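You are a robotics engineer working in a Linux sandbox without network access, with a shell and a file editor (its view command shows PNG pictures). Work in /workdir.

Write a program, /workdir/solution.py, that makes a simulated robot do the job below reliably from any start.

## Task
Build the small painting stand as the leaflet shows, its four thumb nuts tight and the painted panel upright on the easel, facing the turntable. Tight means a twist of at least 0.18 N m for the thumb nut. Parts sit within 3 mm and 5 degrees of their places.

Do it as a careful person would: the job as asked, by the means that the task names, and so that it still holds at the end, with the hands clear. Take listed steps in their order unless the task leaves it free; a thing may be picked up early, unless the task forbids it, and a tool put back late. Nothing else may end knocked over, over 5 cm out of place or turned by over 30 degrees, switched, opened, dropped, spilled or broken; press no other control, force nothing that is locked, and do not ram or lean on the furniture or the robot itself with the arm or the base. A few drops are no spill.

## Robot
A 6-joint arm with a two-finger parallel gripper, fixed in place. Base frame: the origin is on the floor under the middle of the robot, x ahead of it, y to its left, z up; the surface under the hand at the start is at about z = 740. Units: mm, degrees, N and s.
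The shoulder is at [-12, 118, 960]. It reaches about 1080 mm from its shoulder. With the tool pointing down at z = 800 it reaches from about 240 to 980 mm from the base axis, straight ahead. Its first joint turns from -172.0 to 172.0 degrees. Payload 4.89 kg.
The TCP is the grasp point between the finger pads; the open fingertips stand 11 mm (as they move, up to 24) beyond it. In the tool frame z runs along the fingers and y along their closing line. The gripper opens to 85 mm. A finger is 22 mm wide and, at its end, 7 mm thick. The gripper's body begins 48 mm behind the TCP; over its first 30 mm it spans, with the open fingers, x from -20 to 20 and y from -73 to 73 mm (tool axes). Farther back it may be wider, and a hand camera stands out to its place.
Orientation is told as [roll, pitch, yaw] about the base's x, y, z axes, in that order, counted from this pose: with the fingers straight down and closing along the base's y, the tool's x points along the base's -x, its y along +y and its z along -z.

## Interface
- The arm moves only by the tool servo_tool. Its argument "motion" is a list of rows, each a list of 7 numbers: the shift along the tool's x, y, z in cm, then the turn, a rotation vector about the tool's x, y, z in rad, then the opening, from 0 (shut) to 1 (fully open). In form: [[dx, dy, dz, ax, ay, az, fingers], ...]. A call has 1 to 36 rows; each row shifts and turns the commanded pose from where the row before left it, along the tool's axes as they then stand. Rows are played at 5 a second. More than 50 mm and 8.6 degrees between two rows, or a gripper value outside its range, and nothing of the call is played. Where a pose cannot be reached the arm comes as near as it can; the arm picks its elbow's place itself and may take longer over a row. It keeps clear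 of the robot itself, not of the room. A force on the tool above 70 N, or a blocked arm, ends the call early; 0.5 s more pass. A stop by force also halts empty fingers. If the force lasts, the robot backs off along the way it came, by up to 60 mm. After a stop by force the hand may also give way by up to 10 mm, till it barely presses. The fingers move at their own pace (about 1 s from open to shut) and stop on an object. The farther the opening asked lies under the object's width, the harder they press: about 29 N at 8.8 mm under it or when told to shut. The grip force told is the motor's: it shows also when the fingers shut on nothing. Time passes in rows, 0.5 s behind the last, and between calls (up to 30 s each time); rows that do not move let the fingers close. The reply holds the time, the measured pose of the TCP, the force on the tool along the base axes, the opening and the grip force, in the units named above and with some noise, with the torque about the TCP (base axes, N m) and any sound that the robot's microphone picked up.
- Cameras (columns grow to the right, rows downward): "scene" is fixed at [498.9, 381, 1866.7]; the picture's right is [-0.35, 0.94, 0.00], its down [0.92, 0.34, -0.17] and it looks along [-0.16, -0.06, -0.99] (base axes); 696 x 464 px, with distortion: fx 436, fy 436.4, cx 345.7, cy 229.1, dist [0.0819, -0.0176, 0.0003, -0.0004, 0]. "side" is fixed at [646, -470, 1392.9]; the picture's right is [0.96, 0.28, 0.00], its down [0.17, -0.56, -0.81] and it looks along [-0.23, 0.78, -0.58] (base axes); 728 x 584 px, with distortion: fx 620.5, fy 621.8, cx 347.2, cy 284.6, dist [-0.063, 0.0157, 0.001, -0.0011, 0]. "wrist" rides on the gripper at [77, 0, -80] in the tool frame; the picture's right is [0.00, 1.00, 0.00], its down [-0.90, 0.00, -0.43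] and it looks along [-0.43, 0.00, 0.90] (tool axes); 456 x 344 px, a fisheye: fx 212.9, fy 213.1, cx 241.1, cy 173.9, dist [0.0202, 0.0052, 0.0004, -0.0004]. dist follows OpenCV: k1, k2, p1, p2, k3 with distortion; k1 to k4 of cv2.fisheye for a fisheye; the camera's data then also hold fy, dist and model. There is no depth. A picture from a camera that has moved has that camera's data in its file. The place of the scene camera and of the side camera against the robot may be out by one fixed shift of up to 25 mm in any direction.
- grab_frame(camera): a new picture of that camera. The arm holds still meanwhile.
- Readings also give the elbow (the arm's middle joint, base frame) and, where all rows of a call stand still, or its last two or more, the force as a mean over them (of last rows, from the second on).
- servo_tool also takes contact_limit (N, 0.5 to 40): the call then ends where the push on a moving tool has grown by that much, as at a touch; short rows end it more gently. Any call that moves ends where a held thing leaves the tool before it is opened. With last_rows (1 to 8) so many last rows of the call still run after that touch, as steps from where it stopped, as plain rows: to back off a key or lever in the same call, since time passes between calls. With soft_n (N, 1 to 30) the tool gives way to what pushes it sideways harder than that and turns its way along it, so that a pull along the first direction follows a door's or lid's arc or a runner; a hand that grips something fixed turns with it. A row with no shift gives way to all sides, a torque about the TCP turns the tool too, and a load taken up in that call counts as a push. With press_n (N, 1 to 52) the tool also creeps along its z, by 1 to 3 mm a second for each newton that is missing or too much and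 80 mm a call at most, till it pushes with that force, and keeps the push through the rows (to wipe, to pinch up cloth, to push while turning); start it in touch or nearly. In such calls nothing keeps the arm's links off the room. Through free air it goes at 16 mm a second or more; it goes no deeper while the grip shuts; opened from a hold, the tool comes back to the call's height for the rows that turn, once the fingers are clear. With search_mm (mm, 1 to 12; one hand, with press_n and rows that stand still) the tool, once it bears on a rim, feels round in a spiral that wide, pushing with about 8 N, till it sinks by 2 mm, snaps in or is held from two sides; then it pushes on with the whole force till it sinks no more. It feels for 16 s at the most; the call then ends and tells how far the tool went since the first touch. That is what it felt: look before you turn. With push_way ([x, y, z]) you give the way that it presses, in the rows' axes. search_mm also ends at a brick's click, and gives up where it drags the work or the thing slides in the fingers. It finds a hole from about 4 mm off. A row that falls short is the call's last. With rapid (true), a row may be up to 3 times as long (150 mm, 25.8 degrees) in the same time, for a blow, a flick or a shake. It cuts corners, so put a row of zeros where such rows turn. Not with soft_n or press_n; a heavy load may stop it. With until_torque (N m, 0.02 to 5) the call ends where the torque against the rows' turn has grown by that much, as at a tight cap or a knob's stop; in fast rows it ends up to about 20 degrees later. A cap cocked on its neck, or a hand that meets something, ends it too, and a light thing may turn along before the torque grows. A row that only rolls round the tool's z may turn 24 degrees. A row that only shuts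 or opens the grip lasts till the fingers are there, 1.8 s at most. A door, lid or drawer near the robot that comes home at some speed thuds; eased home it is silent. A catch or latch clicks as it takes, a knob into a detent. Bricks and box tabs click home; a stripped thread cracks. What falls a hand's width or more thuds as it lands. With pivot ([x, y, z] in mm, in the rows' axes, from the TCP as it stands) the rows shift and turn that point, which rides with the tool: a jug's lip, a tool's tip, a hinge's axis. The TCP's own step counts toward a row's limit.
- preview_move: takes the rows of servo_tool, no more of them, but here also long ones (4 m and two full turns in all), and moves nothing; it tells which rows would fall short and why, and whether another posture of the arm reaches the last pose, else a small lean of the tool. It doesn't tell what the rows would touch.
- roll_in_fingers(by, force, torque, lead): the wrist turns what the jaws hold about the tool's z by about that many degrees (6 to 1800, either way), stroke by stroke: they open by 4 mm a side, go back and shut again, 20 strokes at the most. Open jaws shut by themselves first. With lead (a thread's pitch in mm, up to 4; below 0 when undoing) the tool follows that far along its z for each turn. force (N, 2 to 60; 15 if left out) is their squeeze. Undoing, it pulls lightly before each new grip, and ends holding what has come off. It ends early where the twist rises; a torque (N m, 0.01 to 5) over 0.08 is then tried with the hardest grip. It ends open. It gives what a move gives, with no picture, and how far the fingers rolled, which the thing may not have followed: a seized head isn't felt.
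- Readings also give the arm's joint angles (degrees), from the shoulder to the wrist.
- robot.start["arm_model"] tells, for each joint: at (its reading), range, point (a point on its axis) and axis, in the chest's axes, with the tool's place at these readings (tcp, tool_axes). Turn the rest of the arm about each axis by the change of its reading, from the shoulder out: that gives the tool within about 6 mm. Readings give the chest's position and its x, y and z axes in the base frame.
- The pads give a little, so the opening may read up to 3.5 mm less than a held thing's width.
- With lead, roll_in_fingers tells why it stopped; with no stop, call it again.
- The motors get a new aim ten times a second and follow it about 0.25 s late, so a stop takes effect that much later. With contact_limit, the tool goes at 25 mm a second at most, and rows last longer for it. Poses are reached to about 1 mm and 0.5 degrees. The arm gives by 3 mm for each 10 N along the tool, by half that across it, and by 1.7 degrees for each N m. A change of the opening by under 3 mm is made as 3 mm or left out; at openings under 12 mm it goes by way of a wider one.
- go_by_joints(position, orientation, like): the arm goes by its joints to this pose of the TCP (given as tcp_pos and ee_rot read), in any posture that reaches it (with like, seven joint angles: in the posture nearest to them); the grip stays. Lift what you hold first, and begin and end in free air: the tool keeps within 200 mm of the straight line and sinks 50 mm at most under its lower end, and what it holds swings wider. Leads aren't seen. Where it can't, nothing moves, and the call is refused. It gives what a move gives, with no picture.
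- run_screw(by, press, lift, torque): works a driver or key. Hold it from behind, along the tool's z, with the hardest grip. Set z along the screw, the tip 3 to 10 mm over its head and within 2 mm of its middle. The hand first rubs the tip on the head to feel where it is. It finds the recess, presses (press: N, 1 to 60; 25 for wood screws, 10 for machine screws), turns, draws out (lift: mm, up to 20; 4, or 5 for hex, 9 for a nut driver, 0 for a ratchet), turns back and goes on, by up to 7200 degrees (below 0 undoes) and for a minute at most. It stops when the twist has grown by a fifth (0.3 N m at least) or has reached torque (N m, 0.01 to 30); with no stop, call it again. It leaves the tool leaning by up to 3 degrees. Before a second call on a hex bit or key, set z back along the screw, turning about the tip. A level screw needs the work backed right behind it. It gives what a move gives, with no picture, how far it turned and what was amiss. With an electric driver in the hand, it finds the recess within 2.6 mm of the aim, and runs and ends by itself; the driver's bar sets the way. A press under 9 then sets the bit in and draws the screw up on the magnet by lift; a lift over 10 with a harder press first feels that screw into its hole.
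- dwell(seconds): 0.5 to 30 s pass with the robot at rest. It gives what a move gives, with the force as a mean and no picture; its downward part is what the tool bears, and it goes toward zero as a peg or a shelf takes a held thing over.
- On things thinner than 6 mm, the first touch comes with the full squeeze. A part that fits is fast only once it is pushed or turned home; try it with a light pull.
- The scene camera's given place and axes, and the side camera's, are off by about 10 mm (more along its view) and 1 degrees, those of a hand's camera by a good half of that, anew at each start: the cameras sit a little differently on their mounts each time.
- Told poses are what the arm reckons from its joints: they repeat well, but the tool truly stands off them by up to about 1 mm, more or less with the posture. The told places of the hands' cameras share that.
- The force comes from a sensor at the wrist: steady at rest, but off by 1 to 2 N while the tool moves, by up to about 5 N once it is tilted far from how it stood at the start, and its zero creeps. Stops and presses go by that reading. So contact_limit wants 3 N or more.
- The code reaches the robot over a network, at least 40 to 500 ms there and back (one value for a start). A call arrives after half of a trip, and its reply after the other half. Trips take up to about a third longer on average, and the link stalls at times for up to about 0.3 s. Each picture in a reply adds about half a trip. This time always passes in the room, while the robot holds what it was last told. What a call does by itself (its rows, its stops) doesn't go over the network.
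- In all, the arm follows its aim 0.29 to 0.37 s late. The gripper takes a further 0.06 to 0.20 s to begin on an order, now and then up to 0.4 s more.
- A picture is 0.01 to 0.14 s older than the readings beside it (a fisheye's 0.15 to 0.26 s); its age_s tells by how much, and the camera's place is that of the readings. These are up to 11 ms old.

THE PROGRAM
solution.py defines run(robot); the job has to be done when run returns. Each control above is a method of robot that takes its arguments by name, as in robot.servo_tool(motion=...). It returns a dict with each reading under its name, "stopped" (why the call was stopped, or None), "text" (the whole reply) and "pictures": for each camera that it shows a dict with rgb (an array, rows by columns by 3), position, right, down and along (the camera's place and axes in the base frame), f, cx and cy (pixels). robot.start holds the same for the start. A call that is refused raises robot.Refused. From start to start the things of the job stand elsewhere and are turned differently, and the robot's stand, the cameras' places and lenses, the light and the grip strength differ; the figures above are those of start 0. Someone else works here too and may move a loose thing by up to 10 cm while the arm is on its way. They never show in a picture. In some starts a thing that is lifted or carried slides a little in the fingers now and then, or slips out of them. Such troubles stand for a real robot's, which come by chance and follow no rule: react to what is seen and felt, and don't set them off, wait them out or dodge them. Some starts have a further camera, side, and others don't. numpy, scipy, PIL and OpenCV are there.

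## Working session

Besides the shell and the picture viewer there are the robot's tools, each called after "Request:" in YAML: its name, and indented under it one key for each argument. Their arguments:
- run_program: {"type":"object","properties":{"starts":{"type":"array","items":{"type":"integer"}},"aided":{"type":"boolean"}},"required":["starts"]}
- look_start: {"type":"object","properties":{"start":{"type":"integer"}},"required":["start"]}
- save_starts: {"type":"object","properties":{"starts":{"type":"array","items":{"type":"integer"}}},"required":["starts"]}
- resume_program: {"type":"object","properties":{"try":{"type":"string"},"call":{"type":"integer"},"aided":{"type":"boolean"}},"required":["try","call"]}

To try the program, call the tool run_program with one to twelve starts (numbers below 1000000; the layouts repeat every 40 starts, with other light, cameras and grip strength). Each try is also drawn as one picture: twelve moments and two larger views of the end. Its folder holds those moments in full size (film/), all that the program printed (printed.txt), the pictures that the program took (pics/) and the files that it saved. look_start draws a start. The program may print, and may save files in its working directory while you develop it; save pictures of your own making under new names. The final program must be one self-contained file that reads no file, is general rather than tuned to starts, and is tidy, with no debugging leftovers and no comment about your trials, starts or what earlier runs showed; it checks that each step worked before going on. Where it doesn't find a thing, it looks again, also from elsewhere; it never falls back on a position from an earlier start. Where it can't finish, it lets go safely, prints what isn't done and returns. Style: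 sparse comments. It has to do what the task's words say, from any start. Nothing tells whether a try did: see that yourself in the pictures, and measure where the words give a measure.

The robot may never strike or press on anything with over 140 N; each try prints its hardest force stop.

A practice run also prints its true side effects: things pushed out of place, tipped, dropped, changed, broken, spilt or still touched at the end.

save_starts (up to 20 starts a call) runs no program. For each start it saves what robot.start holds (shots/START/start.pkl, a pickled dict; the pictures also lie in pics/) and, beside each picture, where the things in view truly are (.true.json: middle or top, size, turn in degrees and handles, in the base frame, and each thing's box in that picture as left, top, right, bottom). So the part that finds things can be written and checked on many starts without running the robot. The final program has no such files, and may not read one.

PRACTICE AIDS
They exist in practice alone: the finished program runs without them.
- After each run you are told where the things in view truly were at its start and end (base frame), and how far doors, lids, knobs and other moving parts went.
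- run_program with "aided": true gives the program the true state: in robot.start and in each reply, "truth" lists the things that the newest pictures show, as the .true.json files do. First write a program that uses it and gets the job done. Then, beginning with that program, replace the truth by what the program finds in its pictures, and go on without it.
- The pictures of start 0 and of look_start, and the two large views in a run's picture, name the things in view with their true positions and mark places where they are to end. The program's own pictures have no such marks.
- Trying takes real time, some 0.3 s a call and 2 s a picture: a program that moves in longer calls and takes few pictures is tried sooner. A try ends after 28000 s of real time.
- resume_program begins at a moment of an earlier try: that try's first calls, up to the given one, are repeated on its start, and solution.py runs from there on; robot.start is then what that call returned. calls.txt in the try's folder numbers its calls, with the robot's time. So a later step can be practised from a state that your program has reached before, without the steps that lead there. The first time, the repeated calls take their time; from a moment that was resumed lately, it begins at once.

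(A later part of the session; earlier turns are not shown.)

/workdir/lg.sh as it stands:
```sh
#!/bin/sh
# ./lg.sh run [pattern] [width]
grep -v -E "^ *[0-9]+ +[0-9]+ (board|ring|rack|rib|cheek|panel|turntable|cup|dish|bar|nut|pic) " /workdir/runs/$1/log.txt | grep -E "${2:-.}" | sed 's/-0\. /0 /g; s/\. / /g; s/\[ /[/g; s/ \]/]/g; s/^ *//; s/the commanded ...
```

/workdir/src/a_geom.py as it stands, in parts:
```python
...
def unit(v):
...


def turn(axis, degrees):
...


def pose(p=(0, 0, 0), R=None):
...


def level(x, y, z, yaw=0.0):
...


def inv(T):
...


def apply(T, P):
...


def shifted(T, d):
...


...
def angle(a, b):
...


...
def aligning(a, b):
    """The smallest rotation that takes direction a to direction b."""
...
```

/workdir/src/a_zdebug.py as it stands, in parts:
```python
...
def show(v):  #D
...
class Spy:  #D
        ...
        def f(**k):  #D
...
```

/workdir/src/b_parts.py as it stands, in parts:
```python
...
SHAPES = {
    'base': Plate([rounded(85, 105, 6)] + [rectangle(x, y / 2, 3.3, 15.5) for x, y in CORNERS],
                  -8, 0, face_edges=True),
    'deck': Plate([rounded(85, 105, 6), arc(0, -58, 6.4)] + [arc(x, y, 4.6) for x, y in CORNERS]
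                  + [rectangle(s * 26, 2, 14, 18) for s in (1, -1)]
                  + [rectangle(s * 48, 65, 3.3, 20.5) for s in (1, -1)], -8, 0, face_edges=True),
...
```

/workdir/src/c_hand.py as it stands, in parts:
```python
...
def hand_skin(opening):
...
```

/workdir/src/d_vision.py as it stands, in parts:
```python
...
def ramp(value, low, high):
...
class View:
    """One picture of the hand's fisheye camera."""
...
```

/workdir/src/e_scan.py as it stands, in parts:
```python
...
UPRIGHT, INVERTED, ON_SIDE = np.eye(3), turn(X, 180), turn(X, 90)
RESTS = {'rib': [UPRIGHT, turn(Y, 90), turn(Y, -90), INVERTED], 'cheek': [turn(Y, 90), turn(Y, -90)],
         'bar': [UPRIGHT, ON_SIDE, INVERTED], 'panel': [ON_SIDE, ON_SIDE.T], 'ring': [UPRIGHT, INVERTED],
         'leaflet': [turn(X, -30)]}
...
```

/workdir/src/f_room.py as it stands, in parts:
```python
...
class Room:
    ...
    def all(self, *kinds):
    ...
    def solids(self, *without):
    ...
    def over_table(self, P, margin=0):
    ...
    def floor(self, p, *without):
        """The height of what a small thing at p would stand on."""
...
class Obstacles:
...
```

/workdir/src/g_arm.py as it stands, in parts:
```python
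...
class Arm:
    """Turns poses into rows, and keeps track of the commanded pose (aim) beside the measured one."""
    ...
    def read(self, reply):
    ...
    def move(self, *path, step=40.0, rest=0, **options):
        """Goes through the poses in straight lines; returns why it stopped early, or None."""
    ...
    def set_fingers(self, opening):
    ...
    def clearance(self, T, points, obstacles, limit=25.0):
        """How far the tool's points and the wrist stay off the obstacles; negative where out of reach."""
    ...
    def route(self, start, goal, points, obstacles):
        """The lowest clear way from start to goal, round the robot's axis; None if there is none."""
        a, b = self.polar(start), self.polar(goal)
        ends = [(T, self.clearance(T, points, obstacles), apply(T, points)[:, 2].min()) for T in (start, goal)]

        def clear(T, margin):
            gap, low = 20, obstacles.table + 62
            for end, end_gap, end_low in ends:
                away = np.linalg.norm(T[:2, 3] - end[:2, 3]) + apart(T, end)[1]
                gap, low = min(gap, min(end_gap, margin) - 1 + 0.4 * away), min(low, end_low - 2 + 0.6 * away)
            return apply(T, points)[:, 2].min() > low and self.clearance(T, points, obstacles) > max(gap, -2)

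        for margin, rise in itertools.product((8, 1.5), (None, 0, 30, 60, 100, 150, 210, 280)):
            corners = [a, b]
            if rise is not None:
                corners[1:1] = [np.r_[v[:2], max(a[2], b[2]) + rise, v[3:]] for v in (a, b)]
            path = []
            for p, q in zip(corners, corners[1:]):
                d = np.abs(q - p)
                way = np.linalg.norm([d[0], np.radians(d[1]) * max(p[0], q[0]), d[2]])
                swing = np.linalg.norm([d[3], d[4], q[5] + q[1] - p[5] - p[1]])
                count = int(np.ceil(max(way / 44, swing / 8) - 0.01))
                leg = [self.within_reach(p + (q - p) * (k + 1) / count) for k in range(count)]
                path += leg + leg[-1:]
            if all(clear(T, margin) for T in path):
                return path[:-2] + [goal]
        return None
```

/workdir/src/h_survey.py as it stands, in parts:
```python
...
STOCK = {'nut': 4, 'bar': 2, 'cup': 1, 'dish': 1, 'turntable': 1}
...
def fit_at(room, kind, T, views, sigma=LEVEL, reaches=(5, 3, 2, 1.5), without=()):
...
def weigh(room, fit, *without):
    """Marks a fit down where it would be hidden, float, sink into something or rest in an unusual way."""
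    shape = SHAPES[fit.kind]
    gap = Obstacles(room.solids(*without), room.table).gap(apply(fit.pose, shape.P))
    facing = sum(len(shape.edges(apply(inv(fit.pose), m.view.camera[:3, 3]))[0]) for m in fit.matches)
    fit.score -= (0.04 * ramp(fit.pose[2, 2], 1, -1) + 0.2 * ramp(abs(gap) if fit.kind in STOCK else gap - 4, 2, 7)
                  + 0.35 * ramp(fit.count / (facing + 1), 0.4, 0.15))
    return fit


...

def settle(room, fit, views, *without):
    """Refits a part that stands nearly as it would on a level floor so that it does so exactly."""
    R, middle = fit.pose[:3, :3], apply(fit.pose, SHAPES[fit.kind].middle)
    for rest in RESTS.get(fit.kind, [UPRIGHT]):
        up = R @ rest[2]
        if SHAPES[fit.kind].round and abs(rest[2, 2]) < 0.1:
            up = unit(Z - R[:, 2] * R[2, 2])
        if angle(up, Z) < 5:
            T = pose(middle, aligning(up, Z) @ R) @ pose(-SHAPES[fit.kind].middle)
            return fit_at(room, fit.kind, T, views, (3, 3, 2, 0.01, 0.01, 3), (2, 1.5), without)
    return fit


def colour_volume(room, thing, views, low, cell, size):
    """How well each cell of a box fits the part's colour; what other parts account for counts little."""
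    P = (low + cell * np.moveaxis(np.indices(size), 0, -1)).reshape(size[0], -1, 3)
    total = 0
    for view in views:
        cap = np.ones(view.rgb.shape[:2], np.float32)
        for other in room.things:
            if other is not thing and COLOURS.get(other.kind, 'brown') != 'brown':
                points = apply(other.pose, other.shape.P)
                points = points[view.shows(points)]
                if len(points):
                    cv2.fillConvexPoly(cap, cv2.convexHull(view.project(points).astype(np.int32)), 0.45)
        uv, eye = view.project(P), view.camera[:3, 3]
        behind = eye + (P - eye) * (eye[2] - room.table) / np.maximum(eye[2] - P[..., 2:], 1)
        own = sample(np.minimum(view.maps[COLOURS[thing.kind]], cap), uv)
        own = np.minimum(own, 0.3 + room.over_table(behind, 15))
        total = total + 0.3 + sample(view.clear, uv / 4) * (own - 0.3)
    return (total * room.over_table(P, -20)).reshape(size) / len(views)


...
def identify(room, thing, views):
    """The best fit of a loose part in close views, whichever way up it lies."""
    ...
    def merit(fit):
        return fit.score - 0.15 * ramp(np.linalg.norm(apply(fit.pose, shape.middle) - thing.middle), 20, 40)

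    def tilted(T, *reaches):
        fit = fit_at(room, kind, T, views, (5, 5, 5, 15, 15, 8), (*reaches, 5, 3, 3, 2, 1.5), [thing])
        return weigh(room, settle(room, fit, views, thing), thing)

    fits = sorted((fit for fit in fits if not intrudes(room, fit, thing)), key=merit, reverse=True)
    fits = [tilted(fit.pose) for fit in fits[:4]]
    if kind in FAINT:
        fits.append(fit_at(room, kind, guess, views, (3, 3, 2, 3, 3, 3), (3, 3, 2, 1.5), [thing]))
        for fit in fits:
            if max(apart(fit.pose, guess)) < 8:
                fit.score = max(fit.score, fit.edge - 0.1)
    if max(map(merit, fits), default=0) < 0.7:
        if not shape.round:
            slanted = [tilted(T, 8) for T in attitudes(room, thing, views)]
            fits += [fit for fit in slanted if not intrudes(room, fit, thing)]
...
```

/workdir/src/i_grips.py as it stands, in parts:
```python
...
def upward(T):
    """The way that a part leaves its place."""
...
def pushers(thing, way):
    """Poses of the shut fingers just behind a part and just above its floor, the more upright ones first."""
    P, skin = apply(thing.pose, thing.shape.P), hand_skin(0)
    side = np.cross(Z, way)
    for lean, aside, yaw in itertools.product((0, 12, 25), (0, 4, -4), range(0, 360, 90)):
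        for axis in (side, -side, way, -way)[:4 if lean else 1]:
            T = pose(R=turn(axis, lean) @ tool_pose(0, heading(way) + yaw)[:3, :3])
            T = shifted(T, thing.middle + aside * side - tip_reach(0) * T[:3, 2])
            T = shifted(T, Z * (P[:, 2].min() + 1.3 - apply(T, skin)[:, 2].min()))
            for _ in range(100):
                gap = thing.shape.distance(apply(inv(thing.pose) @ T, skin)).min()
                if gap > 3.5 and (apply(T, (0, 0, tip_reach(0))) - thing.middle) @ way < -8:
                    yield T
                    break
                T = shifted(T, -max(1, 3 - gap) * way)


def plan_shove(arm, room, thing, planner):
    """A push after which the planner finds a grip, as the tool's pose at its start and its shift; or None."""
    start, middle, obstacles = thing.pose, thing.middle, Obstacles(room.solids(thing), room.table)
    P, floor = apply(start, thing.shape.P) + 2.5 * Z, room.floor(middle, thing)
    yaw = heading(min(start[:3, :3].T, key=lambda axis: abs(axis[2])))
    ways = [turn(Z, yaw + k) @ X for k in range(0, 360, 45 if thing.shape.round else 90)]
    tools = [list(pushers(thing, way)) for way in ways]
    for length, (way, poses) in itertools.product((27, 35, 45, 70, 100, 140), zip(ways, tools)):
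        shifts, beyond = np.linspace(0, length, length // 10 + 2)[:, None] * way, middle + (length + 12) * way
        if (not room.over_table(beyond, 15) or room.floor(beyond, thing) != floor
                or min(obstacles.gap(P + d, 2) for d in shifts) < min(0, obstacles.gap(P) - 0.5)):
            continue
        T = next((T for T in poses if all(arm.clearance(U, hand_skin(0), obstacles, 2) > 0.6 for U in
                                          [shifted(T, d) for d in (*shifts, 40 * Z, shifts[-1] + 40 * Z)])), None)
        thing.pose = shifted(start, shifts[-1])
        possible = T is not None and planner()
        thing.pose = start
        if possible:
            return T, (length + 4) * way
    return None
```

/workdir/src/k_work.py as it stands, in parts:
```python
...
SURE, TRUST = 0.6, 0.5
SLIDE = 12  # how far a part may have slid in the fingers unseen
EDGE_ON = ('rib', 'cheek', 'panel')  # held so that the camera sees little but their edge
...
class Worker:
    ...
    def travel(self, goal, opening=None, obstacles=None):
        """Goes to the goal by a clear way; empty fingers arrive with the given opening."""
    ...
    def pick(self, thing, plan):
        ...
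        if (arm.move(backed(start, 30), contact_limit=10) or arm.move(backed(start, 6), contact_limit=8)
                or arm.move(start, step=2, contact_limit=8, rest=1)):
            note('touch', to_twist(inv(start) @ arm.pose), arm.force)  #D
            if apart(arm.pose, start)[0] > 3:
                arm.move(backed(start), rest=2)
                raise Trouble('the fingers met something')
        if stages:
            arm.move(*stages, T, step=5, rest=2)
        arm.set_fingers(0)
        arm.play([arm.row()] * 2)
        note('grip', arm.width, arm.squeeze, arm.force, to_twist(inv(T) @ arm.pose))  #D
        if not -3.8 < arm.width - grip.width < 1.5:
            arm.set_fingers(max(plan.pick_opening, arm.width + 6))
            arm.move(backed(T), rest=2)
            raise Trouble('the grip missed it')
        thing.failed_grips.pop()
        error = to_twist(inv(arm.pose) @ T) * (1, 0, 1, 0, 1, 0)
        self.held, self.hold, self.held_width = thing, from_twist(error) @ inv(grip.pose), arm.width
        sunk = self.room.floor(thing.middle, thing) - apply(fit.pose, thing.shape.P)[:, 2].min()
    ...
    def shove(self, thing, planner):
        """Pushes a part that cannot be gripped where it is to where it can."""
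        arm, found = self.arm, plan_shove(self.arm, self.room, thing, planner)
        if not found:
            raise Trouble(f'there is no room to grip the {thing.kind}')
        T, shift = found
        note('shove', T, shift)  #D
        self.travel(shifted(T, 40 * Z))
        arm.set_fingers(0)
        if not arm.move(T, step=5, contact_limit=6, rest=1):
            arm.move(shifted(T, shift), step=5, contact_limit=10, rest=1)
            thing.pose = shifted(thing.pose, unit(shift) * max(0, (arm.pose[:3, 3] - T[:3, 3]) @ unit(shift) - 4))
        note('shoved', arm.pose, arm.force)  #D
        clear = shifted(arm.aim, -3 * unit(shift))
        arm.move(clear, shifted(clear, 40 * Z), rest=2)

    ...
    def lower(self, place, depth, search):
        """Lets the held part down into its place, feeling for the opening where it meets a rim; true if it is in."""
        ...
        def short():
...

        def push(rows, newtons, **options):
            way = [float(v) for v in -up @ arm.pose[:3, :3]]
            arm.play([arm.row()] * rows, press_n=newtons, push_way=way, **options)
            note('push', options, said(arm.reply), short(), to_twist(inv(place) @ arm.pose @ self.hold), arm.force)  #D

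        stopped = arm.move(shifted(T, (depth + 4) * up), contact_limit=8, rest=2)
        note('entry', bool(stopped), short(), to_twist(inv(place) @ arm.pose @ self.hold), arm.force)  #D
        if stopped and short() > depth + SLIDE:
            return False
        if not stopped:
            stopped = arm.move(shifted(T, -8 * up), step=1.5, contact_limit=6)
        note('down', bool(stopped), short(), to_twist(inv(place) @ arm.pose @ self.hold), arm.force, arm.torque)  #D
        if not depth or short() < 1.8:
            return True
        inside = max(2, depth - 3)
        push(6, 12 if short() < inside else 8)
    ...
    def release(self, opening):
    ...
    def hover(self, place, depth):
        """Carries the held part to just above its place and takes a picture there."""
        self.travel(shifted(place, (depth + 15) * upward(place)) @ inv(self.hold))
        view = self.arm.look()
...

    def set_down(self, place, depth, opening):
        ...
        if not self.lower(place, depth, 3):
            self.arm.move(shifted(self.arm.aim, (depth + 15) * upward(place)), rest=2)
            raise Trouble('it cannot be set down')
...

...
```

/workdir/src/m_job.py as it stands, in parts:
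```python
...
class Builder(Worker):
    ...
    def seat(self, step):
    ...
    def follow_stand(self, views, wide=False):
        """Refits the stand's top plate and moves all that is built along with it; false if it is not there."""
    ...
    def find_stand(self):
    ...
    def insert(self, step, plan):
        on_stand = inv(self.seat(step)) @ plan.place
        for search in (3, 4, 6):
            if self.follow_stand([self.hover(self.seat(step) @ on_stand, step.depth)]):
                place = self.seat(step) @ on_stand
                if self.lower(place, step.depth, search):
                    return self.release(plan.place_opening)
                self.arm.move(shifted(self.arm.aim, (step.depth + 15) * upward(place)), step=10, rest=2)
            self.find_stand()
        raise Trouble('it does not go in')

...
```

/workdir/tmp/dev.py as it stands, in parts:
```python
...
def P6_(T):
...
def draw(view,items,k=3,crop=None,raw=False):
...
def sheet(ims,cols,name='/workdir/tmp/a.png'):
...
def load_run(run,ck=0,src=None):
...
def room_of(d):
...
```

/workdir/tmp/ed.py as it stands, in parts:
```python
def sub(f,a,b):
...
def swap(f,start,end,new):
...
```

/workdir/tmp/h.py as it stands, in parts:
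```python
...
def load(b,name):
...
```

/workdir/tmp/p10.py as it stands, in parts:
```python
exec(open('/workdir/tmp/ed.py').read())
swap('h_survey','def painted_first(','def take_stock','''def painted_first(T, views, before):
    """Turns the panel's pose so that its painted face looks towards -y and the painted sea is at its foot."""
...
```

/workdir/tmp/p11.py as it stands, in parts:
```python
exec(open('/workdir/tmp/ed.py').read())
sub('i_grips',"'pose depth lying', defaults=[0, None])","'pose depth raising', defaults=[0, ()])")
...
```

View /workdir/tmp/a.png

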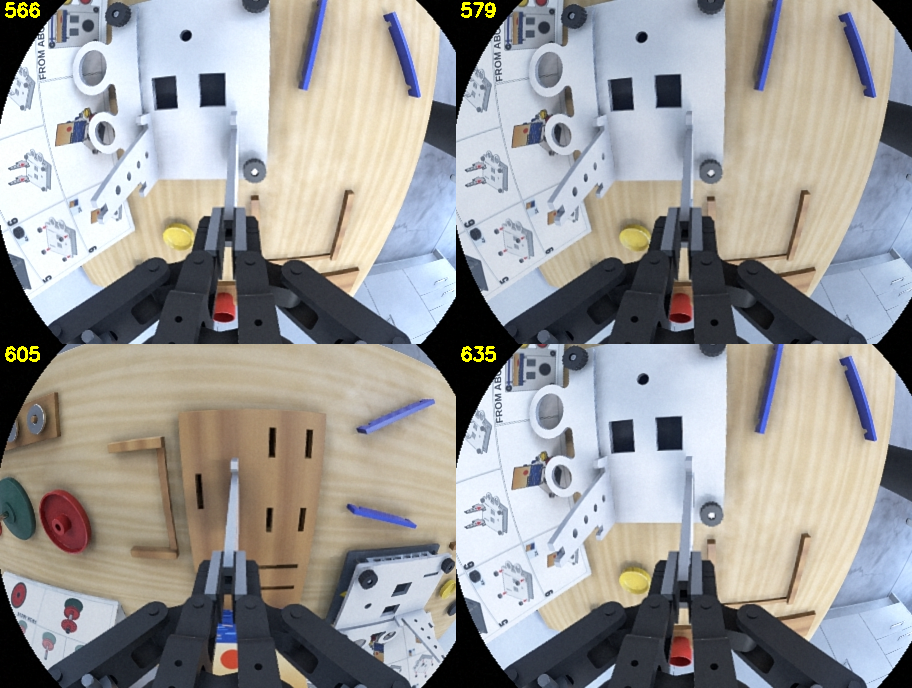

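```bash
cd /workdir && cat tmp/ed.py && cp -r src tmp/src_bak5 && cat > tmp/e1.py <<'E'
exec(open('/workdir/tmp/ed.py').read())
sub('m_job','''        for search in (3, 4, 6):
            if self.follow_stand([self.hover(self.seat(step) @ on_stand, step.depth)]):
                place = self.seat(step) @ on_stand
                if self.lower(place, step.depth, search):
                    return self.release(plan.place_opening)
                self.arm.move(shifted(self.arm.aim, (step.depth + 15) * upward(place)), step=10, rest=2)
            self.find_stand()
''','''        for just_found, search in enumerate((3, 4, 4, 6)):
            if just_found:
                self.find_stand()
            if self.follow_stand([self.hover(self.seat(step) @ on_stand, step.depth)]) or just_found:
                if self.lower(self.seat(step) @ on_stand, step.depth, search):
                    return self.release(plan.place_opening)
                self.arm.move(shifted(self.arm.aim, (step.depth + SLIDE) * upward(plan.place)), step=10, rest=2)
''')
sub('k_work',"SLIDE = 12 ","SLIDE = 19 ")
sub('k_work',"self.travel(shifted(place, (depth + 15) * upward(place)) @ inv(self.hold))","self.travel(shifted(place, (depth + SLIDE) * upward(place)) @ inv(self.hold))")
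sub('k_work',"self.arm.move(shifted(self.arm.aim, (depth + 15) * upward(place)), rest=2)","self.arm.move(shifted(self.arm.aim, (depth + SLIDE) * upward(place)), rest=2)")
sub('k_work',"if stopped and short() > depth + SLIDE:","if stopped and short() > depth + SLIDE - 3:")
sub('k_work','''        self.travel(shifted(T, 40 * Z))
        arm.set_fingers(0)
''','''        arm.set_fingers(0)
        self.travel(shifted(T, 40 * Z))
''')
sub('g_arm','''        def clear(T, margin):''','''        if ends[1][1] < -1:
            return None

        def clear(T, margin):''')
sub('g_arm','''for T in (start, goal)]

        if ends''','''for T in (start, goal)]
        if ends''')
sub('i_grips',"itertools.product((0, 12, 25), (0, 4, -4), range(0, 360, 90))","itertools.product((0, 12, 25), (0, 4, -4, 8, -8), range(0, 360, 90))")
sub('i_grips',"(27, 35, 45, 70, 100, 140)","(27, 35, 45, 70, 100, 140, 190)")
sub('i_grips','''        T = next((T for T in poses if all(arm.clearance(U, hand_skin(0), obstacles, 2) > 0.6 for U in
                                          [shifted(T, d) for d in (*shifts, 40 * Z, shifts[-1] + 40 * Z)])), None)
''','''        free = (T for T in poses if all(arm.clearance(shifted(T, d), hand_skin(0), obstacles, 2) > 0.6
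                                        for d in (*shifts, 40 * Z, shifts[-1] + 40 * Z)))
        T = next((T for T in free if arm.route(arm.aim, shifted(T, 40 * Z), hand_skin(0), obstacles)), None)
''')
swap('h_survey','def settle(','def colour_volume','''def righting(kind, T):
    """The least turn that leaves a part as it would rest on a level floor."""
    R = T[:3, :3]
    ups = [unit(Z - R[:, 2] * R[2, 2] + 1e-9) if SHAPES[kind].round and abs(rest[2, 2]) < 0.1 else R @ rest[2]
           for rest in RESTS.get(kind, [UPRIGHT])]
    return aligning(max(ups, key=lambda up: up[2]), Z)


def settle(room, fit, views, *without):
    """Refits a part that stands nearly as it would on a level floor so that it does so exactly."""
    shape, R = SHAPES[fit.kind], righting(fit.kind, fit.pose)
    if angle(R[2], Z) > 5:
        return fit
    middle = apply(fit.pose, shape.middle)
    T = pose(middle, R @ fit.pose[:3, :3]) @ pose(-shape.middle)
    gap = apply(T, shape.P)[:, 2].min() - room.floor(middle, *without)
    T, play = (shifted(T, -gap * Z), 0.1) if abs(gap) < 2 else (T, 2)
    return fit_at(room, fit.kind, T, views, (3, 3, play, 0.01, 0.01, 3), (2, 1.5), without)


''')
sub('h_survey','''        return fit.score - 0.15 * ramp(np.linalg.norm(apply(fit.pose, shape.middle) - thing.middle), 20, 40)

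    def tilted(T, *reaches):
        fit = fit_at(room, kind, T, views, (5, 5, 5, 15, 15, 8), (*reaches, 5, 3, 3, 2, 1.5), [thing])
''','''        return (fit.score - 0.15 * ramp(np.linalg.norm(apply(fit.pose, shape.middle) - thing.middle), 20, 40)
                - 0.04 * (angle(righting(kind, fit.pose)[2], Z) > 1))

    def tilted(T, *reaches, tilt=15):
        fit = fit_at(room, kind, T, views, (5, 5, 5, tilt, tilt, 8), (*reaches, 5, 3, 3, 2, 1.5), [thing])
''')
sub('h_survey',"    fits = [tilted(fit.pose) for fit in fits[:4]]\n","    fits = [tilted(fit.pose, tilt=tilt) for fit in fits[:4] for tilt in (0.1, 15)]\n")
E
python3 tmp/e1.py && sed -n '/^def descend/,/^def /p' src/*.py | head -30; sed -n '/^def aligning/,/^def /p;/^def unit/,/^def /p' src/a_geom.py; grep -n "RESTS" src/e_scan.py | head
```

```text
def sub(f,a,b):
    f='/workdir/src/'+f+('' if f.endswith('.py') else '.py')
    s=open(f).read(); assert a in s,(f,a[:70]); open(f,'w').write(s.replace(a,b,1))
def swap(f,start,end,new):
    f='/workdir/src/'+f+('' if f.endswith('.py') else '.py'); s=open(f).read(); i=s.index(start); j=s.index(end,i+1) if end else len(s)
    open(f,'w').write(s[:i]+new+s[j:])
def descend(errors, weight, x, sigma, scale):
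    """A robust Gauss-Newton step from the errors at nudged(x); x is held towards zero with the spread sigma."""
    hold = 1 / np.maximum(np.asarray(sigma, float), 1e-3) ** 2
    J, step = (errors[1:] - errors[0]).T / 1e-3, np.zeros(len(x))
    for _ in range(4):
        w = weight / (1 + ((errors[0] + J @ step) / scale) ** 2) / max(0.6, 1.5 * scale) ** 2
        step = -np.linalg.solve(J.T @ (J * w[:, None]) + np.diag(hold), J.T @ (w * errors[0]) + hold * x)
    return x + step


def agreement(matches):
def unit(v):
    return v / (np.linalg.norm(v, axis=-1, keepdims=True) + 1e-12)


def turn(axis, degrees):
def aligning(a, b):
    """The smallest rotation that takes direction a to direction b."""
    axis = np.cross(a, b)
    if np.linalg.norm(axis) < 1e-6:
        axis = np.cross(a, X if abs(a[0]) < 0.9 else Y)
    return turn(unit(axis), angle(a, b))


def levelled(T):
6:RESTS = {'rib': [UPRIGHT, turn(Y, 90), turn(Y, -90), INVERTED], 'cheek': [turn(Y, 90), turn(Y, -90)],
9:RESTS.update({kind: [UPRIGHT, ON_SIDE, INVERTED] for kind in ('nut', 'cup', 'dish', 'turntable')})
```

```bash
cd /workdir && cat > tmp/g2.py <<'E'
exec(open('/workdir/tmp/dev.py').read())
class R: start=pickle.load(open('/workdir/shots/14/start.pkl','rb'))
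arm=Arm(R)
d,m,pics=load_run('026_start54',12); r=room_of(d); print(r.table,[c for c in pics if c>605])
bar=min(r.all('bar'),key=lambda t:np.linalg.norm(t.middle[:2]-(474,329)))
cs=[c for c in pics if c>611]
for a,b in zip(cs[::2],cs[1::2]):
    t0=time.time(); f=identify(r,bar,[View(pics[c],m,85) for c in (a,b)]); bar.pose=f.pose; print(a,b,show(f),time.time()-t0)
    t0=time.time(); pl=functools.partial(plan_aside,arm,r,bar); q=pl(); print(' aside',q and (q.cost,P6_(q.grip.pose),q.pick_opening),time.time()-t0)
    if a==cs[0] or not q:
        t0=time.time(); s=plan_shove(arm,r,bar,pl); print(' shove',s and (P6_(s[0]),s[1]),time.time()-t0)
E
python3 tmp/g2.py
```

```text
740.4729512009252 [610, 614, 616, 620, 622, 626, 628, 632, 634, 638, 640]
614 616 <[ 478.7  325.   739.7   15.5   -0.4 -135. ] d[ 1.2 -1.7  0.2 -7.4 -7.9  0.1] e0.83 c0.74 s0.79 n171> 3.3512494564056396
 aside None 9.056223154067993
 shove None 30.17447280883789
620 622 <[ 474.4  328.5  738.7    0.     0.  -135. ] d[-0.   0.4  0.3 -0.  -0.   0. ] e0.93 c0.70 s0.81 n272> 3.3902790546417236
 aside None 3.95420241355896
 shove None 27.262486696243286
626 628 <[478.3 324.9 739.6 -14.2  -0.7  45. ] d[ 1.5 -1.9  1.3 -8.6 -9.8 -0.1] e0.95 c0.73 s0.82 n191> 2.7535409927368164
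 aside None 2.3544464111328125
 shove None 27.96732807159424
632 634 <[477.  326.  738.4  -9.5  -0.   45. ] d[ 0.6 -0.8  0.3 -3.9 -3.9 -0. ] e0.93 c0.73 s0.81 n196> 2.636505603790283
 aside None 2.9278440475463867
 shove None 26.091866970062256
638 640 <[474.6 329.5 737.8   0.   -0.   45.1] d[-0.3 -0.3  2.4  0.   0.   0. ] e0.78 c0.62 s0.67 n272> 12.403610467910767
 aside None 2.88808536529541
 shove None 26.260498523712158
```

```bash
cd /workdir && cat > tmp/g3.py <<'E'
exec(open('/workdir/tmp/dev.py').read())
class R: start=pickle.load(open('/workdir/shots/14/start.pkl','rb'))
arm=Arm(R)
d,m,pics=load_run('026_start54',12); r=room_of(d)
bar=min(r.all('bar'),key=lambda t:np.linalg.norm(t.middle[:2]-(474,329)))
ims=[]
for cs in ((614,616),(626,628)):
  views=[View(pics[c],m,85) for c in cs]
  for z in (740.5,740,739,738):
    f=fit_at(r,'bar',level(474.4,328.6,z,45.1),views,(3,3,.1,.01,.01,3),(2,1.5),[bar]); print(show(f),show(weigh(r,f,bar)))
  f=fit_at(r,'bar',level(474.4,328.6,740,45.1),views,(3,3,.1,.01,.01,3),(2,1.5),[bar])
  ims+=[draw(v,[('bar',f.pose)],4,(420,520)) for v in views]
sheet(ims,4)
bar.pose=level(474.4,328.6,740.3,45.1)
obstacles=Obstacles(r.solids(bar),r.table)
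way=turn(Z,225.1)@X
for T in list(pushers(bar,way))[:20]:
    print(P6_(inv(bar.pose)@T),[round(arm.clearance(shifted(T,d),hand_skin(0),obstacles,9),1) for d in (0*way,50*way,100*way,190*way,40*Z)])
P=apply(bar.pose,bar.shape.P)+2.5*Z
print([round(obstacles.gap(P+k*way,9),1) for k in range(0,200,20)], r.over_table(bar.middle+202*way,15))
E
python3 tmp/g3.py
```

```text
<[474.7 329.6 740.5  -0.    0.   45. ] d[ 0.3  1.  -0.  -0.  -0.  -0.1] e0.66 c0.60 s0.63 n272> <[474.7 329.6 740.5  -0.    0.   45. ] d[ 0.3  1.  -0.  -0.  -0.  -0.1] e0.66 c0.60 s0.63 n272>
<[474.7 329.4 740.   -0.    0.   45. ] d[ 0.3  0.8 -0.  -0.  -0.  -0.1] e0.66 c0.60 s0.63 n272> <[474.7 329.4 740.   -0.    0.   45. ] d[ 0.3  0.8 -0.  -0.  -0.  -0.1] e0.66 c0.60 s0.63 n272>
<[474.7 329.3 739.   -0.    0.   45. ] d[ 0.3  0.7 -0.  -0.  -0.  -0.1] e0.67 c0.60 s0.64 n272> <[474.7 329.3 739.   -0.    0.   45. ] d[ 0.3  0.7 -0.  -0.  -0.  -0.1] e0.67 c0.60 s0.64 n272>
<[475.  329.3 738.   -0.    0.   44.9] d[ 0.6  0.7  0.  -0.  -0.  -0.2] e0.69 c0.62 s0.65 n272> <[475.  329.3 738.   -0.    0.   44.9] d[ 0.6  0.7  0.  -0.  -0.  -0.2] e0.69 c0.62 s0.63 n272>
<[474.9 328.3 740.4  -0.   -0.   45.1] d[ 0.5 -0.3 -0.1 -0.  -0.  -0. ] e0.71 c0.70 s0.71 n272> <[474.9 328.3 740.4  -0.   -0.   45.1] d[ 0.5 -0.3 -0.1 -0.  -0.  -0. ] e0.71 c0.70 s0.71 n272>
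<[474.9 328.5 739.9  -0.   -0.   45.1] d[ 0.5 -0.1 -0.1 -0.  -0.  -0. ] e0.77 c0.69 s0.73 n272> <[474.9 328.5 739.9  -0.   -0.   45.1] d[ 0.5 -0.1 -0.1 -0.  -0.  -0. ] e0.77 c0.69 s0.73 n272>
<[474.8 328.6 738.9  -0.    0.   45.1] d[ 0.4  0.  -0.1 -0.  -0.  -0. ] e0.80 c0.65 s0.73 n272> <[474.8 328.6 738.9  -0.    0.   45.1] d[ 0.4  0.  -0.1 -0.  -0.  -0. ] e0.80 c0.65 s0.73 n272>
<[474.8 328.6 738.   -0.    0.   45.1] d[ 0.4  0.  -0.  -0.  -0.  -0. ] e0.78 c0.61 s0.70 n272> <[474.8 328.6 738.   -0.    0.   45.1] d[ 0.4  0.  -0.  -0.  -0.  -0. ] e0.78 c0.61 s0.68 n272>
[ 77.    0.   25.4 180.    0.   -0. ] [np.float64(-6.1), np.float64(-6.6), np.float64(-6.6), np.float64(-6.6), np.float64(-2.0)]
[ 80.   -0.   25.4 180.    0.   90. ] [np.float64(-4.1), np.float64(-4.1), np.float64(-4.1), np.float64(-4.1), np.float64(-1.8)]
[  77.    -0.    25.4 -180.     0.   180. ] [np.float64(-6.1), np.float64(-6.6), np.float64(-6.6), np.float64(-6.6), np.float64(-2.0)]
[  80.    -0.    25.4 -180.     0.   -90. ] [np.float64(-4.1), np.float64(-4.1), np.float64(-4.1), np.float64(-4.1), np.float64(-2.0)]
[ 77.   -4.   25.4 180.    0.   -0. ] [np.float64(-8.7), np.float64(-8.7), np.float64(-8.7), np.float64(-8.8), np.float64(-2.0)]
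[ 79.42  -4.    25.4  180.     0.    90.  ] [np.float64(-7.6), np.float64(-8.1), np.float64(-8.1), np.float64(-8.1), np.float64(-1.9)]
[  77.    -4.    25.4 -180.     0.   180. ] [np.float64(-8.7), np.float64(-8.7), np.float64(-8.7), np.float64(-8.8), np.float64(-2.0)]
[  79.42   -4.     25.4  -180.      0.    -90.  ] [np.float64(-7.6), np.float64(-8.1), np.float64(-8.1), np.float64(-8.1), np.float64(-1.9)]
[ 77.    4.   25.4 180.    0.   -0. ] [np.float64(-2.5), np.float64(-2.8), np.float64(-2.7), np.float64(-2.5), np.float64(-2.0)]
[ 79.42   4.    25.4  180.     0.    90.  ] [np.float64(-1.9), np.float64(-2.7), np.float64(0.0), np.float64(0.0), np.float64(-1.9)]
[  77.     4.    25.4 -180.     0.   180. ] [np.float64(-2.5), np.float64(-2.8), np.float64(-2.7), np.float64(-2.5), np.float64(-2.0)]
[  79.42    4.     25.4  -180.      0.    -90.  ] [np.float64(-1.9), np.float64(-2.0), np.float64(0.0), np.float64(0.0), np.float64(-1.9)]
[ 77.   -8.   25.4 180.    0.   -0. ] [np.float64(-8.7), np.float64(-8.7), np.float64(-8.7), np.float64(-8.8), np.float64(-2.0)]
[ 79.5  -8.   25.4 180.    0.   90. ] [np.float64(-8.7), np.float64(-8.7), np.float64(-8.7), np.float64(-8.8), np.float64(-2.0)]
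[  77.    -8.    25.4 -180.     0.   180. ] [np.float64(-8.7), np.float64(-8.7), np.float64(-8.7), np.float64(-8.8), np.float64(-2.0)]
[  79.5   -8.    25.4 -180.     0.   -90. ] [np.float64(-8.7), np.float64(-8.7), np.float64(-8.7), np.float64(-8.8), np.float64(-2.0)]
[ 77.    8.   25.4 180.    0.   -0. ] [np.float64(-1.9), np.float64(-3.0), np.float64(-2.9), np.float64(1.1), np.float64(-2.0)]
[ 79.5   8.   25.4 180.    0.   90. ] [np.float64(-1.9), np.float64(-2.8), np.float64(1.1), np.float64(1.1), np.float64(-1.9)]
[  77.     8.    25.4 -180.     0.   180. ] [np.float64(-1.9), np.float64(-3.0), np.float64(-2.9), np.float64(1.1), np.float64(-2.0)]
[  79.5    8.    25.4 -180.     0.   -90. ] [np.float64(-2.0), np.float64(-1.9), np.float64(1.1), np.float64(1.1), np.float64(-2.0)]
[np.float64(2.3), np.float64(2.3), np.float64(2.3), np.float64(2.3), np.float64(2.3), np.float64(2.3), np.float64(2.3), np.float64(2.3), np.float64(2.3), np.float64(2.3)] True
```

View /workdir/tmp/a.png

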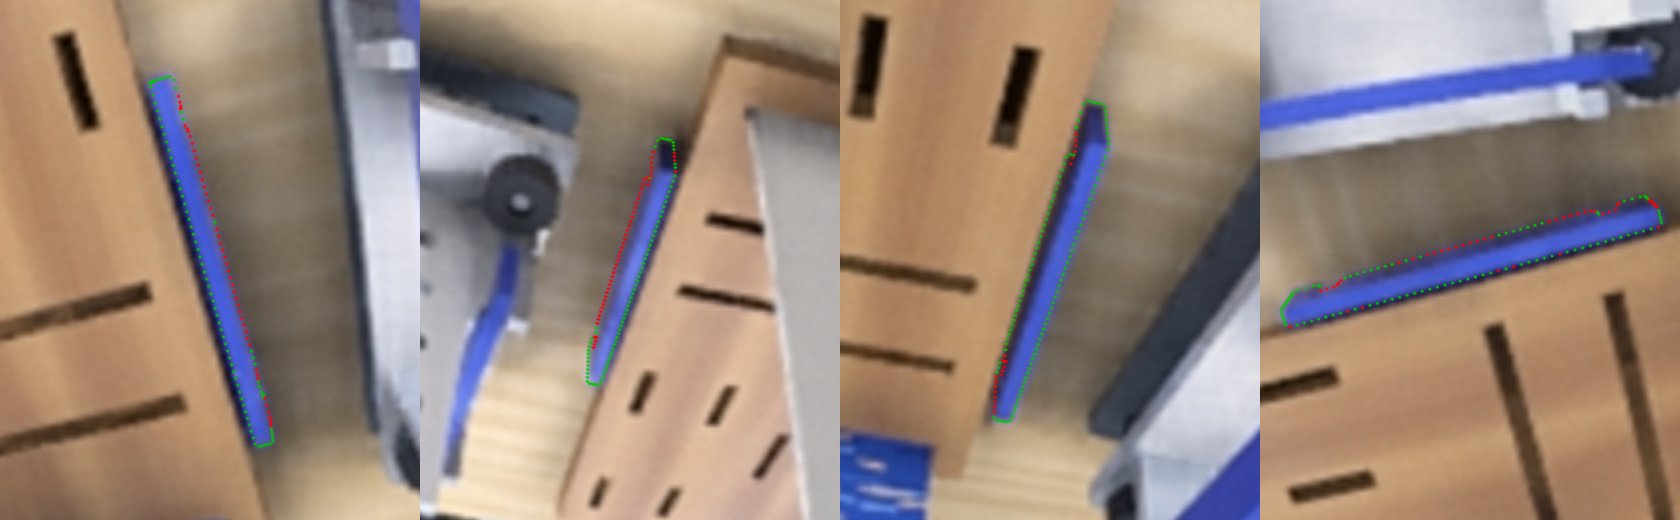

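```bash
cd /workdir && cat > tmp/e1.py <<'E'
exec(open('/workdir/tmp/ed.py').read())
sub('h_survey',"- 0.04 * (angle(righting","- 0.12 * (angle(righting")
sub('h_survey',"(shifted(T, -gap * Z), 0.1) if abs(gap) < 2 else (T, 2)","(shifted(T, -gap * Z), 0.1) if abs(gap) < 3 else (T, 2)")
sub('h_survey','''0.2 * ramp(abs(gap) if fit.kind in STOCK else gap - 4, 2, 7)
                  + 0.35''','''0.2 * ramp(max(gap, -1.5 * gap) if fit.kind in STOCK else gap - 4, 2, 7)
                  + 0.35''')
E
python3 tmp/e1.py; sed -i 's/if a==cs\[0\] or not q:/if 0:/' tmp/g2.py; python3 tmp/g2.py;  ./lg.sh 026_start76 . 230 | awk '($1>=528 && $1<=615)' | grep -v stand
```

```text
740.4729512009252 [610, 614, 616, 620, 622, 626, 628, 632, 634, 638, 640]
614 616 <[474.8 329.5 740.4  -0.    0.   45. ] d[-0.6  0.7 -0.  -0.  -0.  -0.1] e0.67 c0.61 s0.64 n272> 12.79695749282837
 aside (np.float64(14.007393165698229), array([-25.  ,   0.  ,  43.22, 180.  ,   0.  , 180.  ]), 14) 7.163968086242676
620 622 <[ 474.4  328.   740.4    0.     0.  -135. ] d[ 0.2 -0.1 -0.1 -0.  -0.  -0. ] e0.89 c0.71 s0.80 n272> 3.538240671157837
 aside (np.float64(13.01280502339661), array([-25.  ,   0.  ,  43.22, 180.  ,   0.  , 180.  ]), 20) 1.9057698249816895
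626 628 <[ 474.9  328.3  740.4    0.     0.  -135. ] d[ 0.1 -0.4 -0.1 -0.  -0.  -0. ] e0.71 c0.70 s0.71 n272> 3.0130770206451416
 aside (np.float64(13.044883171240231), array([-25.  ,   0.  ,  43.22, 180.  ,   0.  , 180.  ]), 20) 2.081876039505005
632 634 <[477.  326.  738.5  -9.6   0.   45.1] d[  1.1  -1.6  -7.   -9.8 -14.5   2. ] e0.93 c0.73 s0.76 n196> 13.676422119140625
 aside None 2.9839158058166504
638 640 <[ 474.6  329.5  737.8   -0.     0.  -134.9] d[-0.4 -0.3  2.   0.   0.   0. ] e0.78 c0.62 s0.62 n272> 13.937943696975708
 aside None 3.1725826263427734
530  1215 inspect bar <[352.6 214.7 733.9 -13.8 0 -138.1] d[5.8 5.1 -3.6 -11.5 -14.6 -0.8] e0.81 c0.69 s0.55 n270>
532  1235 inspect bar <[356 210.5 740.2 0 0 41.7] d[0 0 0 0 0 0.] e0.90 c0.46 s0.68 n412>
535  1264 pick <[356.2 210.7 740.1 0 0 41.6] d[0.2 0.2 0 0 0 -0.1] e0.98 c0.81 s0.89 n134> 0.25 [0 0 32.2 180 0 180] [356 210.5 772.4 180 0 -138.3] 0 [459 509.2 813.4 0 0 137.6]
540  1273 grip 6.00 20.50 [-0.6 0.9 0.3] [-0.3 -0.2 -0.6 0.1 0.2 0]
544  1281 hold <[460 509 847.9 -0.1 -0.1 137.7] d[0.4 0.1 0 0 0 -0.1] e0.96 c0.83 s0.90 n65> <[459.6 509.5 842.1 -0.1 1.5 137.7] d[-0.9 0 -2.2 0 1.6 -0.1] e0.98 c0.89 s0.94 n65> [0.2 0 -5.8 0 1.6 0.1]
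545  1283 entry False 23.95 [-0.7 -0.6 24 0.2 0 0.1] [-0.8 1.3 -0.2]
546  1289 down True -5.65 [-0.2 -0.7 -5.7 0.1 0.5 0.1] [-0.9 1.1 0.6] [-0.2 -0.1 0]
549  1292 check bar <[459.9 509.6 812.8 -0.2 -0.2 -42.5] d[0.9 0.4 -0.6 -0.3 0 -0.1] e0.93 c0.77 s0.85 n128> [0.2 0.6 -5.7 0.1 0.5 -179.9]
549  1292 STEP 12 bar cpu 145.73
555  1306 inspect bar <[450.3 227.5 742.5 17.8 -0.2 -132.6] d[0.4 0.1 -1 7.3 17.8 -1.3] e0.89 c0.54 s0.69 n220>
558  1324 pick <[449.9 227.3 742.4 -17.8 0.2 47.1] d[-0.4 -0.1 -0.1 0 0 -0.3] e0.87 c0.55 s0.71 n133> 10.81 [0 0 43.2 180 0 180] [440.7 236.5 783.6 -162.2 -0.2 -132.6] 0 [446.6 495.7 885.4 0 0 137.6]
562  1331 TROUBLE Slipped('it slipped out of the fingers')
570  1346 inspect bar <[419.2 262.7 743.8 -90.4 0 -139.9] d[-0.4 0.8 -1.2 -15.1 -8 -1] e0.94 c0.60 s0.75 n271>
574  1364 inspect bar <[419.3 262.1 743.3 -90.3 0 -140] d[0 0 0 0 0 0.] e0.98 c0.77 s0.85 n259>
577  1384 pick <[419.1 262.2 743.5 90.3 0 40.1] d[-0.2 0.1 0.2 0 0 0.1] e0.99 c0.82 s0.90 n142> 12.80 [-38.2 23.4 11 -90 0 -160] [397.2 229 766.7 179.7 20 -140.1] 0 [600.4 205.9 813.6 -159.5 89.9 -24.4]
582  1392 grip 22.10 21.50 [-1.8 -0.2 -0.2] [0.1 -0.2 0.3 0 0.1 0.2]
586  1402 hold <[600.5 206.1 835.6 -154.3 89.5 -19.3] d[0 0 0 0 0 -0.2] e0.75 c0.27 s0.51 n39> <[601 206.6 835.6 -115.2 88.9 19.8] d[0 0 0.3 0 0.8 -0.3] e0.75 c0.28 s0.52 n39> [-0.1 -0.8 -0.1 -0.1 0.3 -0.8]
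587  1405 entry False 11.03 [-11.1 -0.1 0.2 0.1 0.3 -0.1] [-5.4 -0.1 -1.7]
588  1408 down True -0.67 [0.5 0.6 0.3 0.1 0.3 -0.4] [-5 0.2 -0.3] [0.1 -0.4 -0.5]
596  1425 inspect bar <[601.2 206 813.6 -101.6 89.7 32.9] d[-0.6 0.2 -10.4 -10.5 -6.1 -6.4] e0.91 c0.51 s0.69 n268>
599  1452 pick <[600.9 206 813.4 -111.1 89.7 23.3] d[-0.3 0.1 -0.1 -0.1 0 -0.2] e0.91 c0.87 s0.89 n129> 9.69 [-11.6 0 34.1 180 30 180] [577.3 230.2 825.1 -179.3 -60.1 -46] 0 [571.5 234.8 751.6 0 0 -44.9]
604  1461 grip 6.00 20.90 [1.1 -2.4 2.6] [0 0.2 -0.2 0.2 0.1 0]
608  1471 hold <[570.9 234.6 774.3 -0.1 0.1 -44.7] d[-0.6 -0.4 0 0 0 0] e0.99 c0.92 s0.95 n61> <[570.7 234.9 774.4 -0.1 0.4 -44.6] d[-0.4 -0.3 -0.2 -0.1 0.3 -0.1] e0.97 c0.92 s0.95 n59> [0.1 -0.3 0.4 0 0.3 0.1]
609  1473 entry False 11.02 [-0.2 -0.3 11 -0.2 0.1 0.3] [1 -1.6 1.3]
610  1475 down True 5.92 [-0.2 -0.3 5.9 -0.3 0.1 0.2] [1.1 -1.2 0.7] [0.2 0.2 0]
611  1477 push {}  0.12 [-0.3 0.1 0.1 -0.2 0.2 0.2] [0.6 -2.3 5.4]
```

```bash
cd /workdir && cat > tmp/h2.py <<'E'
import re,glob,sys
import numpy as np
for f in sorted(glob.glob('/workdir/runs/02[56]_start*/log.txt')):
    last=None
    for l in open(f):
        w=l.split()
        if w[2]=='STEP': kind=w[4]
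        if w[2]=='hold':
            es=[float(x) for x in re.findall(r' e([\d.]+) c',l)]; ch=np.array([float(x) for x in l[l.rindex('[')+1:l.rindex(']')].split()])
            last=(w[0],es,ch) if len(es)==2 and es[1]>es[0] and max(np.linalg.norm(ch[:3]),np.linalg.norm(ch[3:]))>2.5 else None
        if w[2]=='down' and last:
            print(f.split('/')[-2][4:],last[0],kind,last[1],last[2],'down',w[3],w[4]); last=None
E
python3 tmp/h2.py | grep -v " nut " 
```

```text
start43 604 bar [0.96, 0.98] [-0.2 -0.3 -6.9  0.1  0.8 -0.1] down False -3.95
start44 551 bar [0.93, 0.95] [ 0.4  0.  -2.7 -0.1  1.  -0. ] down False -3.02
start44 682 bar [0.76, 0.94] [-2.2 -0.6 -3.5 -0.1 -0.5  0.1] down False -3.84
start45 129 ring [0.97, 0.98] [ 0.   0.1 -5.6 -0.1  1.3  0.1] down False -3.29
start46 844 bar [0.78, 0.91] [-0.7  0.4  0.1  0.1  2.5 -0.2] down False -2.71
start48 534 bar [0.94, 0.97] [-0.1  0.1 -5.1  0.  -1.5 -0.1] down False -4.15
start50 542 bar [0.97, 0.98] [ 0.1 -0.2 -3.3  0.1  1.  -0.1] down False -3.33
start50 566 bar [0.9, 0.96] [ 0.8 -0.4 -6.9  0.2  1.6 -0. ] down False -3.74
start51 550 bar [0.7, 0.79] [ 0.3  1.  -7.9  0.1  1.2  0.1] down False -4.30
start51 594 bar [0.7, 0.81] [ 0.4  1.1 -8.   0.2  0.8  0.2] down False -4.72
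start54 605 bar [0.91, 0.95] [ 0.8 -0.  -6.2 -0.  -1.8 -0. ] down True -3.33
start58 622 bar [0.64, 0.99] [ -1.6   0.1 -12.3   0.    2.7  -0. ] down True -3.87
start59 567 bar [0.86, 0.96] [-0.2  0.6 -7.5 -0.1  1.   0.1] down False -7.66
start59 589 bar [0.67, 0.92] [ 0.4  1.  -8.3  0.2  0.3  0.2] down False -8.54
start62 119 ring [0.9, 1.0] [ 0.4 -0.2 -4.8  0.  -0.3 -0.3] down True -2.99
start62 591 bar [0.96, 0.97] [-0.6  0.1 -4.1  0.  -2.2 -0.1] down True -4.83
start62 755 turntable [0.6, 0.98] [ 0.  -1.1 -2.3  0.1 -0.  -0. ] down True -1.92
start63 658 bar [0.74, 0.89] [ 0.9 -0.4 -8.5 -0.1  0.9  0. ] down True -5.41
start63 681 bar [0.84, 0.88] [ 1.  -1.  -8.3 -0.2  1.2 -0.1] down False -7.39
start76 544 bar [0.96, 0.98] [ 0.2  0.  -5.8 -0.   1.6  0.1] down True -5.65
start82 875 bar [0.98, 0.99] [ 0.2  0.1 -4.4 -0.1  0.2  0. ] down True -2.29
start82 970 turntable [0.62, 0.98] [ 0.1 -1.  -3.8  0.2  0.  -0. ] down True -1.70
start84 577 bar [0.85, 0.96] [ 2.1 -0.7 -7.9 -0.1  0.3 -0.2] down False -8.81
start85 127 ring [0.99, 1.0] [-0.2 -0.5 -6.3  0.2 -1.  -0.2] down False -5.32
start85 623 bar [0.75, 0.9] [-0.2 -1.1 -8.3 -0.2 -0.4 -0.2] down False -8.17
start85 645 bar [0.52, 0.63] [ 0.2  1.4 -8.4  0.2  0.4 -0.1] down True -0.85
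start88 106 deck [0.22, 0.79] [-0.  -0.8 -7.1  0.8  0.1 -0. ] down True 24.39
```

```bash
cd /workdir && cat > tmp/e1.py <<'E'
exec(open('/workdir/tmp/ed.py').read())
sub('h_survey',"- 0.12 * (angle(righting","- (0.12 if shape.round else 0.2) * (angle(righting")
sub('h_survey','''    gap = apply(T, shape.P)[:, 2].min() - room.floor(middle, *without)
    T, play = (shifted(T, -gap * Z), 0.1) if abs(gap) < 3 else (T, 2)
''','''    floor = room.floor(middle, *without)
    gap = apply(T, shape.P)[:, 2].min() - floor
    T, play = (shifted(T, -gap * Z), 0.1) if (-8 if floor == room.table else -3) < gap < 3 else (T, 2)
''')
E
python3 tmp/e1.py; python3 tmp/g2.py; grep -h -B3 "Slipped" runs/02[56]_start*/log.txt | grep -E "SOUND|Slipped|grip" | cut -c1-150
```

```text
740.4729512009252 [610, 614, 616, 620, 622, 626, 628, 632, 634, 638, 640]
614 616 <[474.8 329.5 740.4  -0.    0.   45. ] d[-0.6  0.7 -0.  -0.  -0.  -0.1] e0.67 c0.61 s0.64 n272> 10.448908567428589
 aside (np.float64(14.007393165698229), array([-25.  ,   0.  ,  43.22, 180.  ,   0.  , 180.  ]), 14) 7.474168062210083
620 622 <[ 474.4  328.   740.4    0.     0.  -135. ] d[ 0.2 -0.1 -0.1 -0.  -0.  -0. ] e0.89 c0.71 s0.80 n272> 3.07886004447937
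 aside (np.float64(13.01280502339661), array([-25.  ,   0.  ,  43.22, 180.  ,   0.  , 180.  ]), 20) 2.1080868244171143
626 628 <[ 474.9  328.3  740.4    0.     0.  -135. ] d[ 0.1 -0.4 -0.1 -0.  -0.  -0. ] e0.71 c0.70 s0.71 n272> 2.73099946975708
 aside (np.float64(13.044883171240231), array([-25.  ,   0.  ,  43.22, 180.  ,   0.  , 180.  ]), 20) 1.7004504203796387
632 634 <[ 473.8  324.9  745.3    0.    -0.  -135. ] d[ 0.   0.2  0.1 -0.  -0.   0. ] e0.77 c0.50 s0.63 n229> 9.45336365699768
 aside (np.float64(11.685586010269189), array([ 25.  ,   0.  ,  43.22, 180.  ,   0.  ,   0.  ]), 20) 3.025008201599121
638 640 <[474.6 329.7 740.4   0.   -0.   45.1] d[-0.4 -0.1 -0.1  0.   0.   0.1] e0.70 c0.59 s0.65 n272> 11.104907751083374
 aside (np.float64(14.009855587170074), array([-25.  ,   0.  ,  43.22, 180.  ,   0.  , 180.  ]), 14) 2.4965145587921143
103   250 grip 23.90 29.80 [-1. -1.7 2.8] [ 0.3 0.2 -0.1 0.1 -0.1 0.1]
104   252 TROUBLE Slipped('it slipped out of the fingers')
520  1193 grip 5.90 29.00 [-0.4 -0.7 0.5] [ 0.3 0.1 -0. -0.2 -0. 0.1]
523  1198 TROUBLE Slipped('it slipped out of the fingers')
569  1312 grip 5.90 35.30 [ 0.4 -0.8 0.2] [-0.6 -0.3 -0.4 0.1 -0.1 -0.3]
572  1316 TROUBLE Slipped('it slipped out of the fingers')
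746  1733 grip 52.40 35.20 [ 0.9 -0.6 0.5] [0. 0.3 0. 0. 0.2 0. ]
749  1738 TROUBLE Slipped('it slipped out of the fingers')
620  1447 grip 50.30 38.90 [ 0. -0.1 2.5] [-0.3 0.4 -0.1 0.3 -0. -0. ]
621  1449 TROUBLE Slipped('it slipped out of the fingers')
683  1586 grip 4.10 35.80 [0.1 0.4 0. ] [ 0.1 0.2 0.1 0. -0. -0.1]
686  1591 TROUBLE Slipped('it slipped out of the fingers')
 48   120 grip 6.10 40.70 [0. 0.6 0.5] [ 0.3 -0.2 0.2 -0.1 0.1 0.1]
 50   122 TROUBLE Slipped('it slipped out of the fingers')
118   271 grip 30.70 21.90 [-0.1 -0.2 -0.1] [ 0.2 -0. -0.4 -0. 0. 0. ]
120   274 TROUBLE Slipped('it slipped out of the fingers')
210   452 grip 25.90 21.50 [0.3 0.5 0.4] [-0.2 0.6 -0.3 -0.1 0.1 -0.2]
213   459 TROUBLE Slipped('it slipped out of the fingers')
610  1245 grip 5.90 20.10 [ 0.7 -1. -1.5] [-0.1 0. 0.4 0.1 -0.1 -0.2]
613  1251 SOUND heard: thud stopped in row 18: the held thing left the tool; the commanded pose is now the measured one
613  1251 TROUBLE Slipped('it slipped out of the fingers')
562  1331 TROUBLE Slipped('it slipped out of the fingers')
148   323 grip 30.80 31.10 [ 0. -0.8 0.8] [-0.5 -0. 0. 0. 0. 0.2]
151   330 SOUND heard: thud stopped in row 18: the held thing left the tool; the commanded pose is now the measured one
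151   330 TROUBLE Slipped('it slipped out of the fingers')
127   282 grip 30.80 30.70 [ 0.4 -0.3 0.4] [-0.1 0.5 -0. -0.1 0. 0.1]
130   289 SOUND heard: thud stopped in row 15: the held thing left the tool; the commanded pose is now the measured one
130   289 TROUBLE Slipped('it slipped out of the fingers')
```

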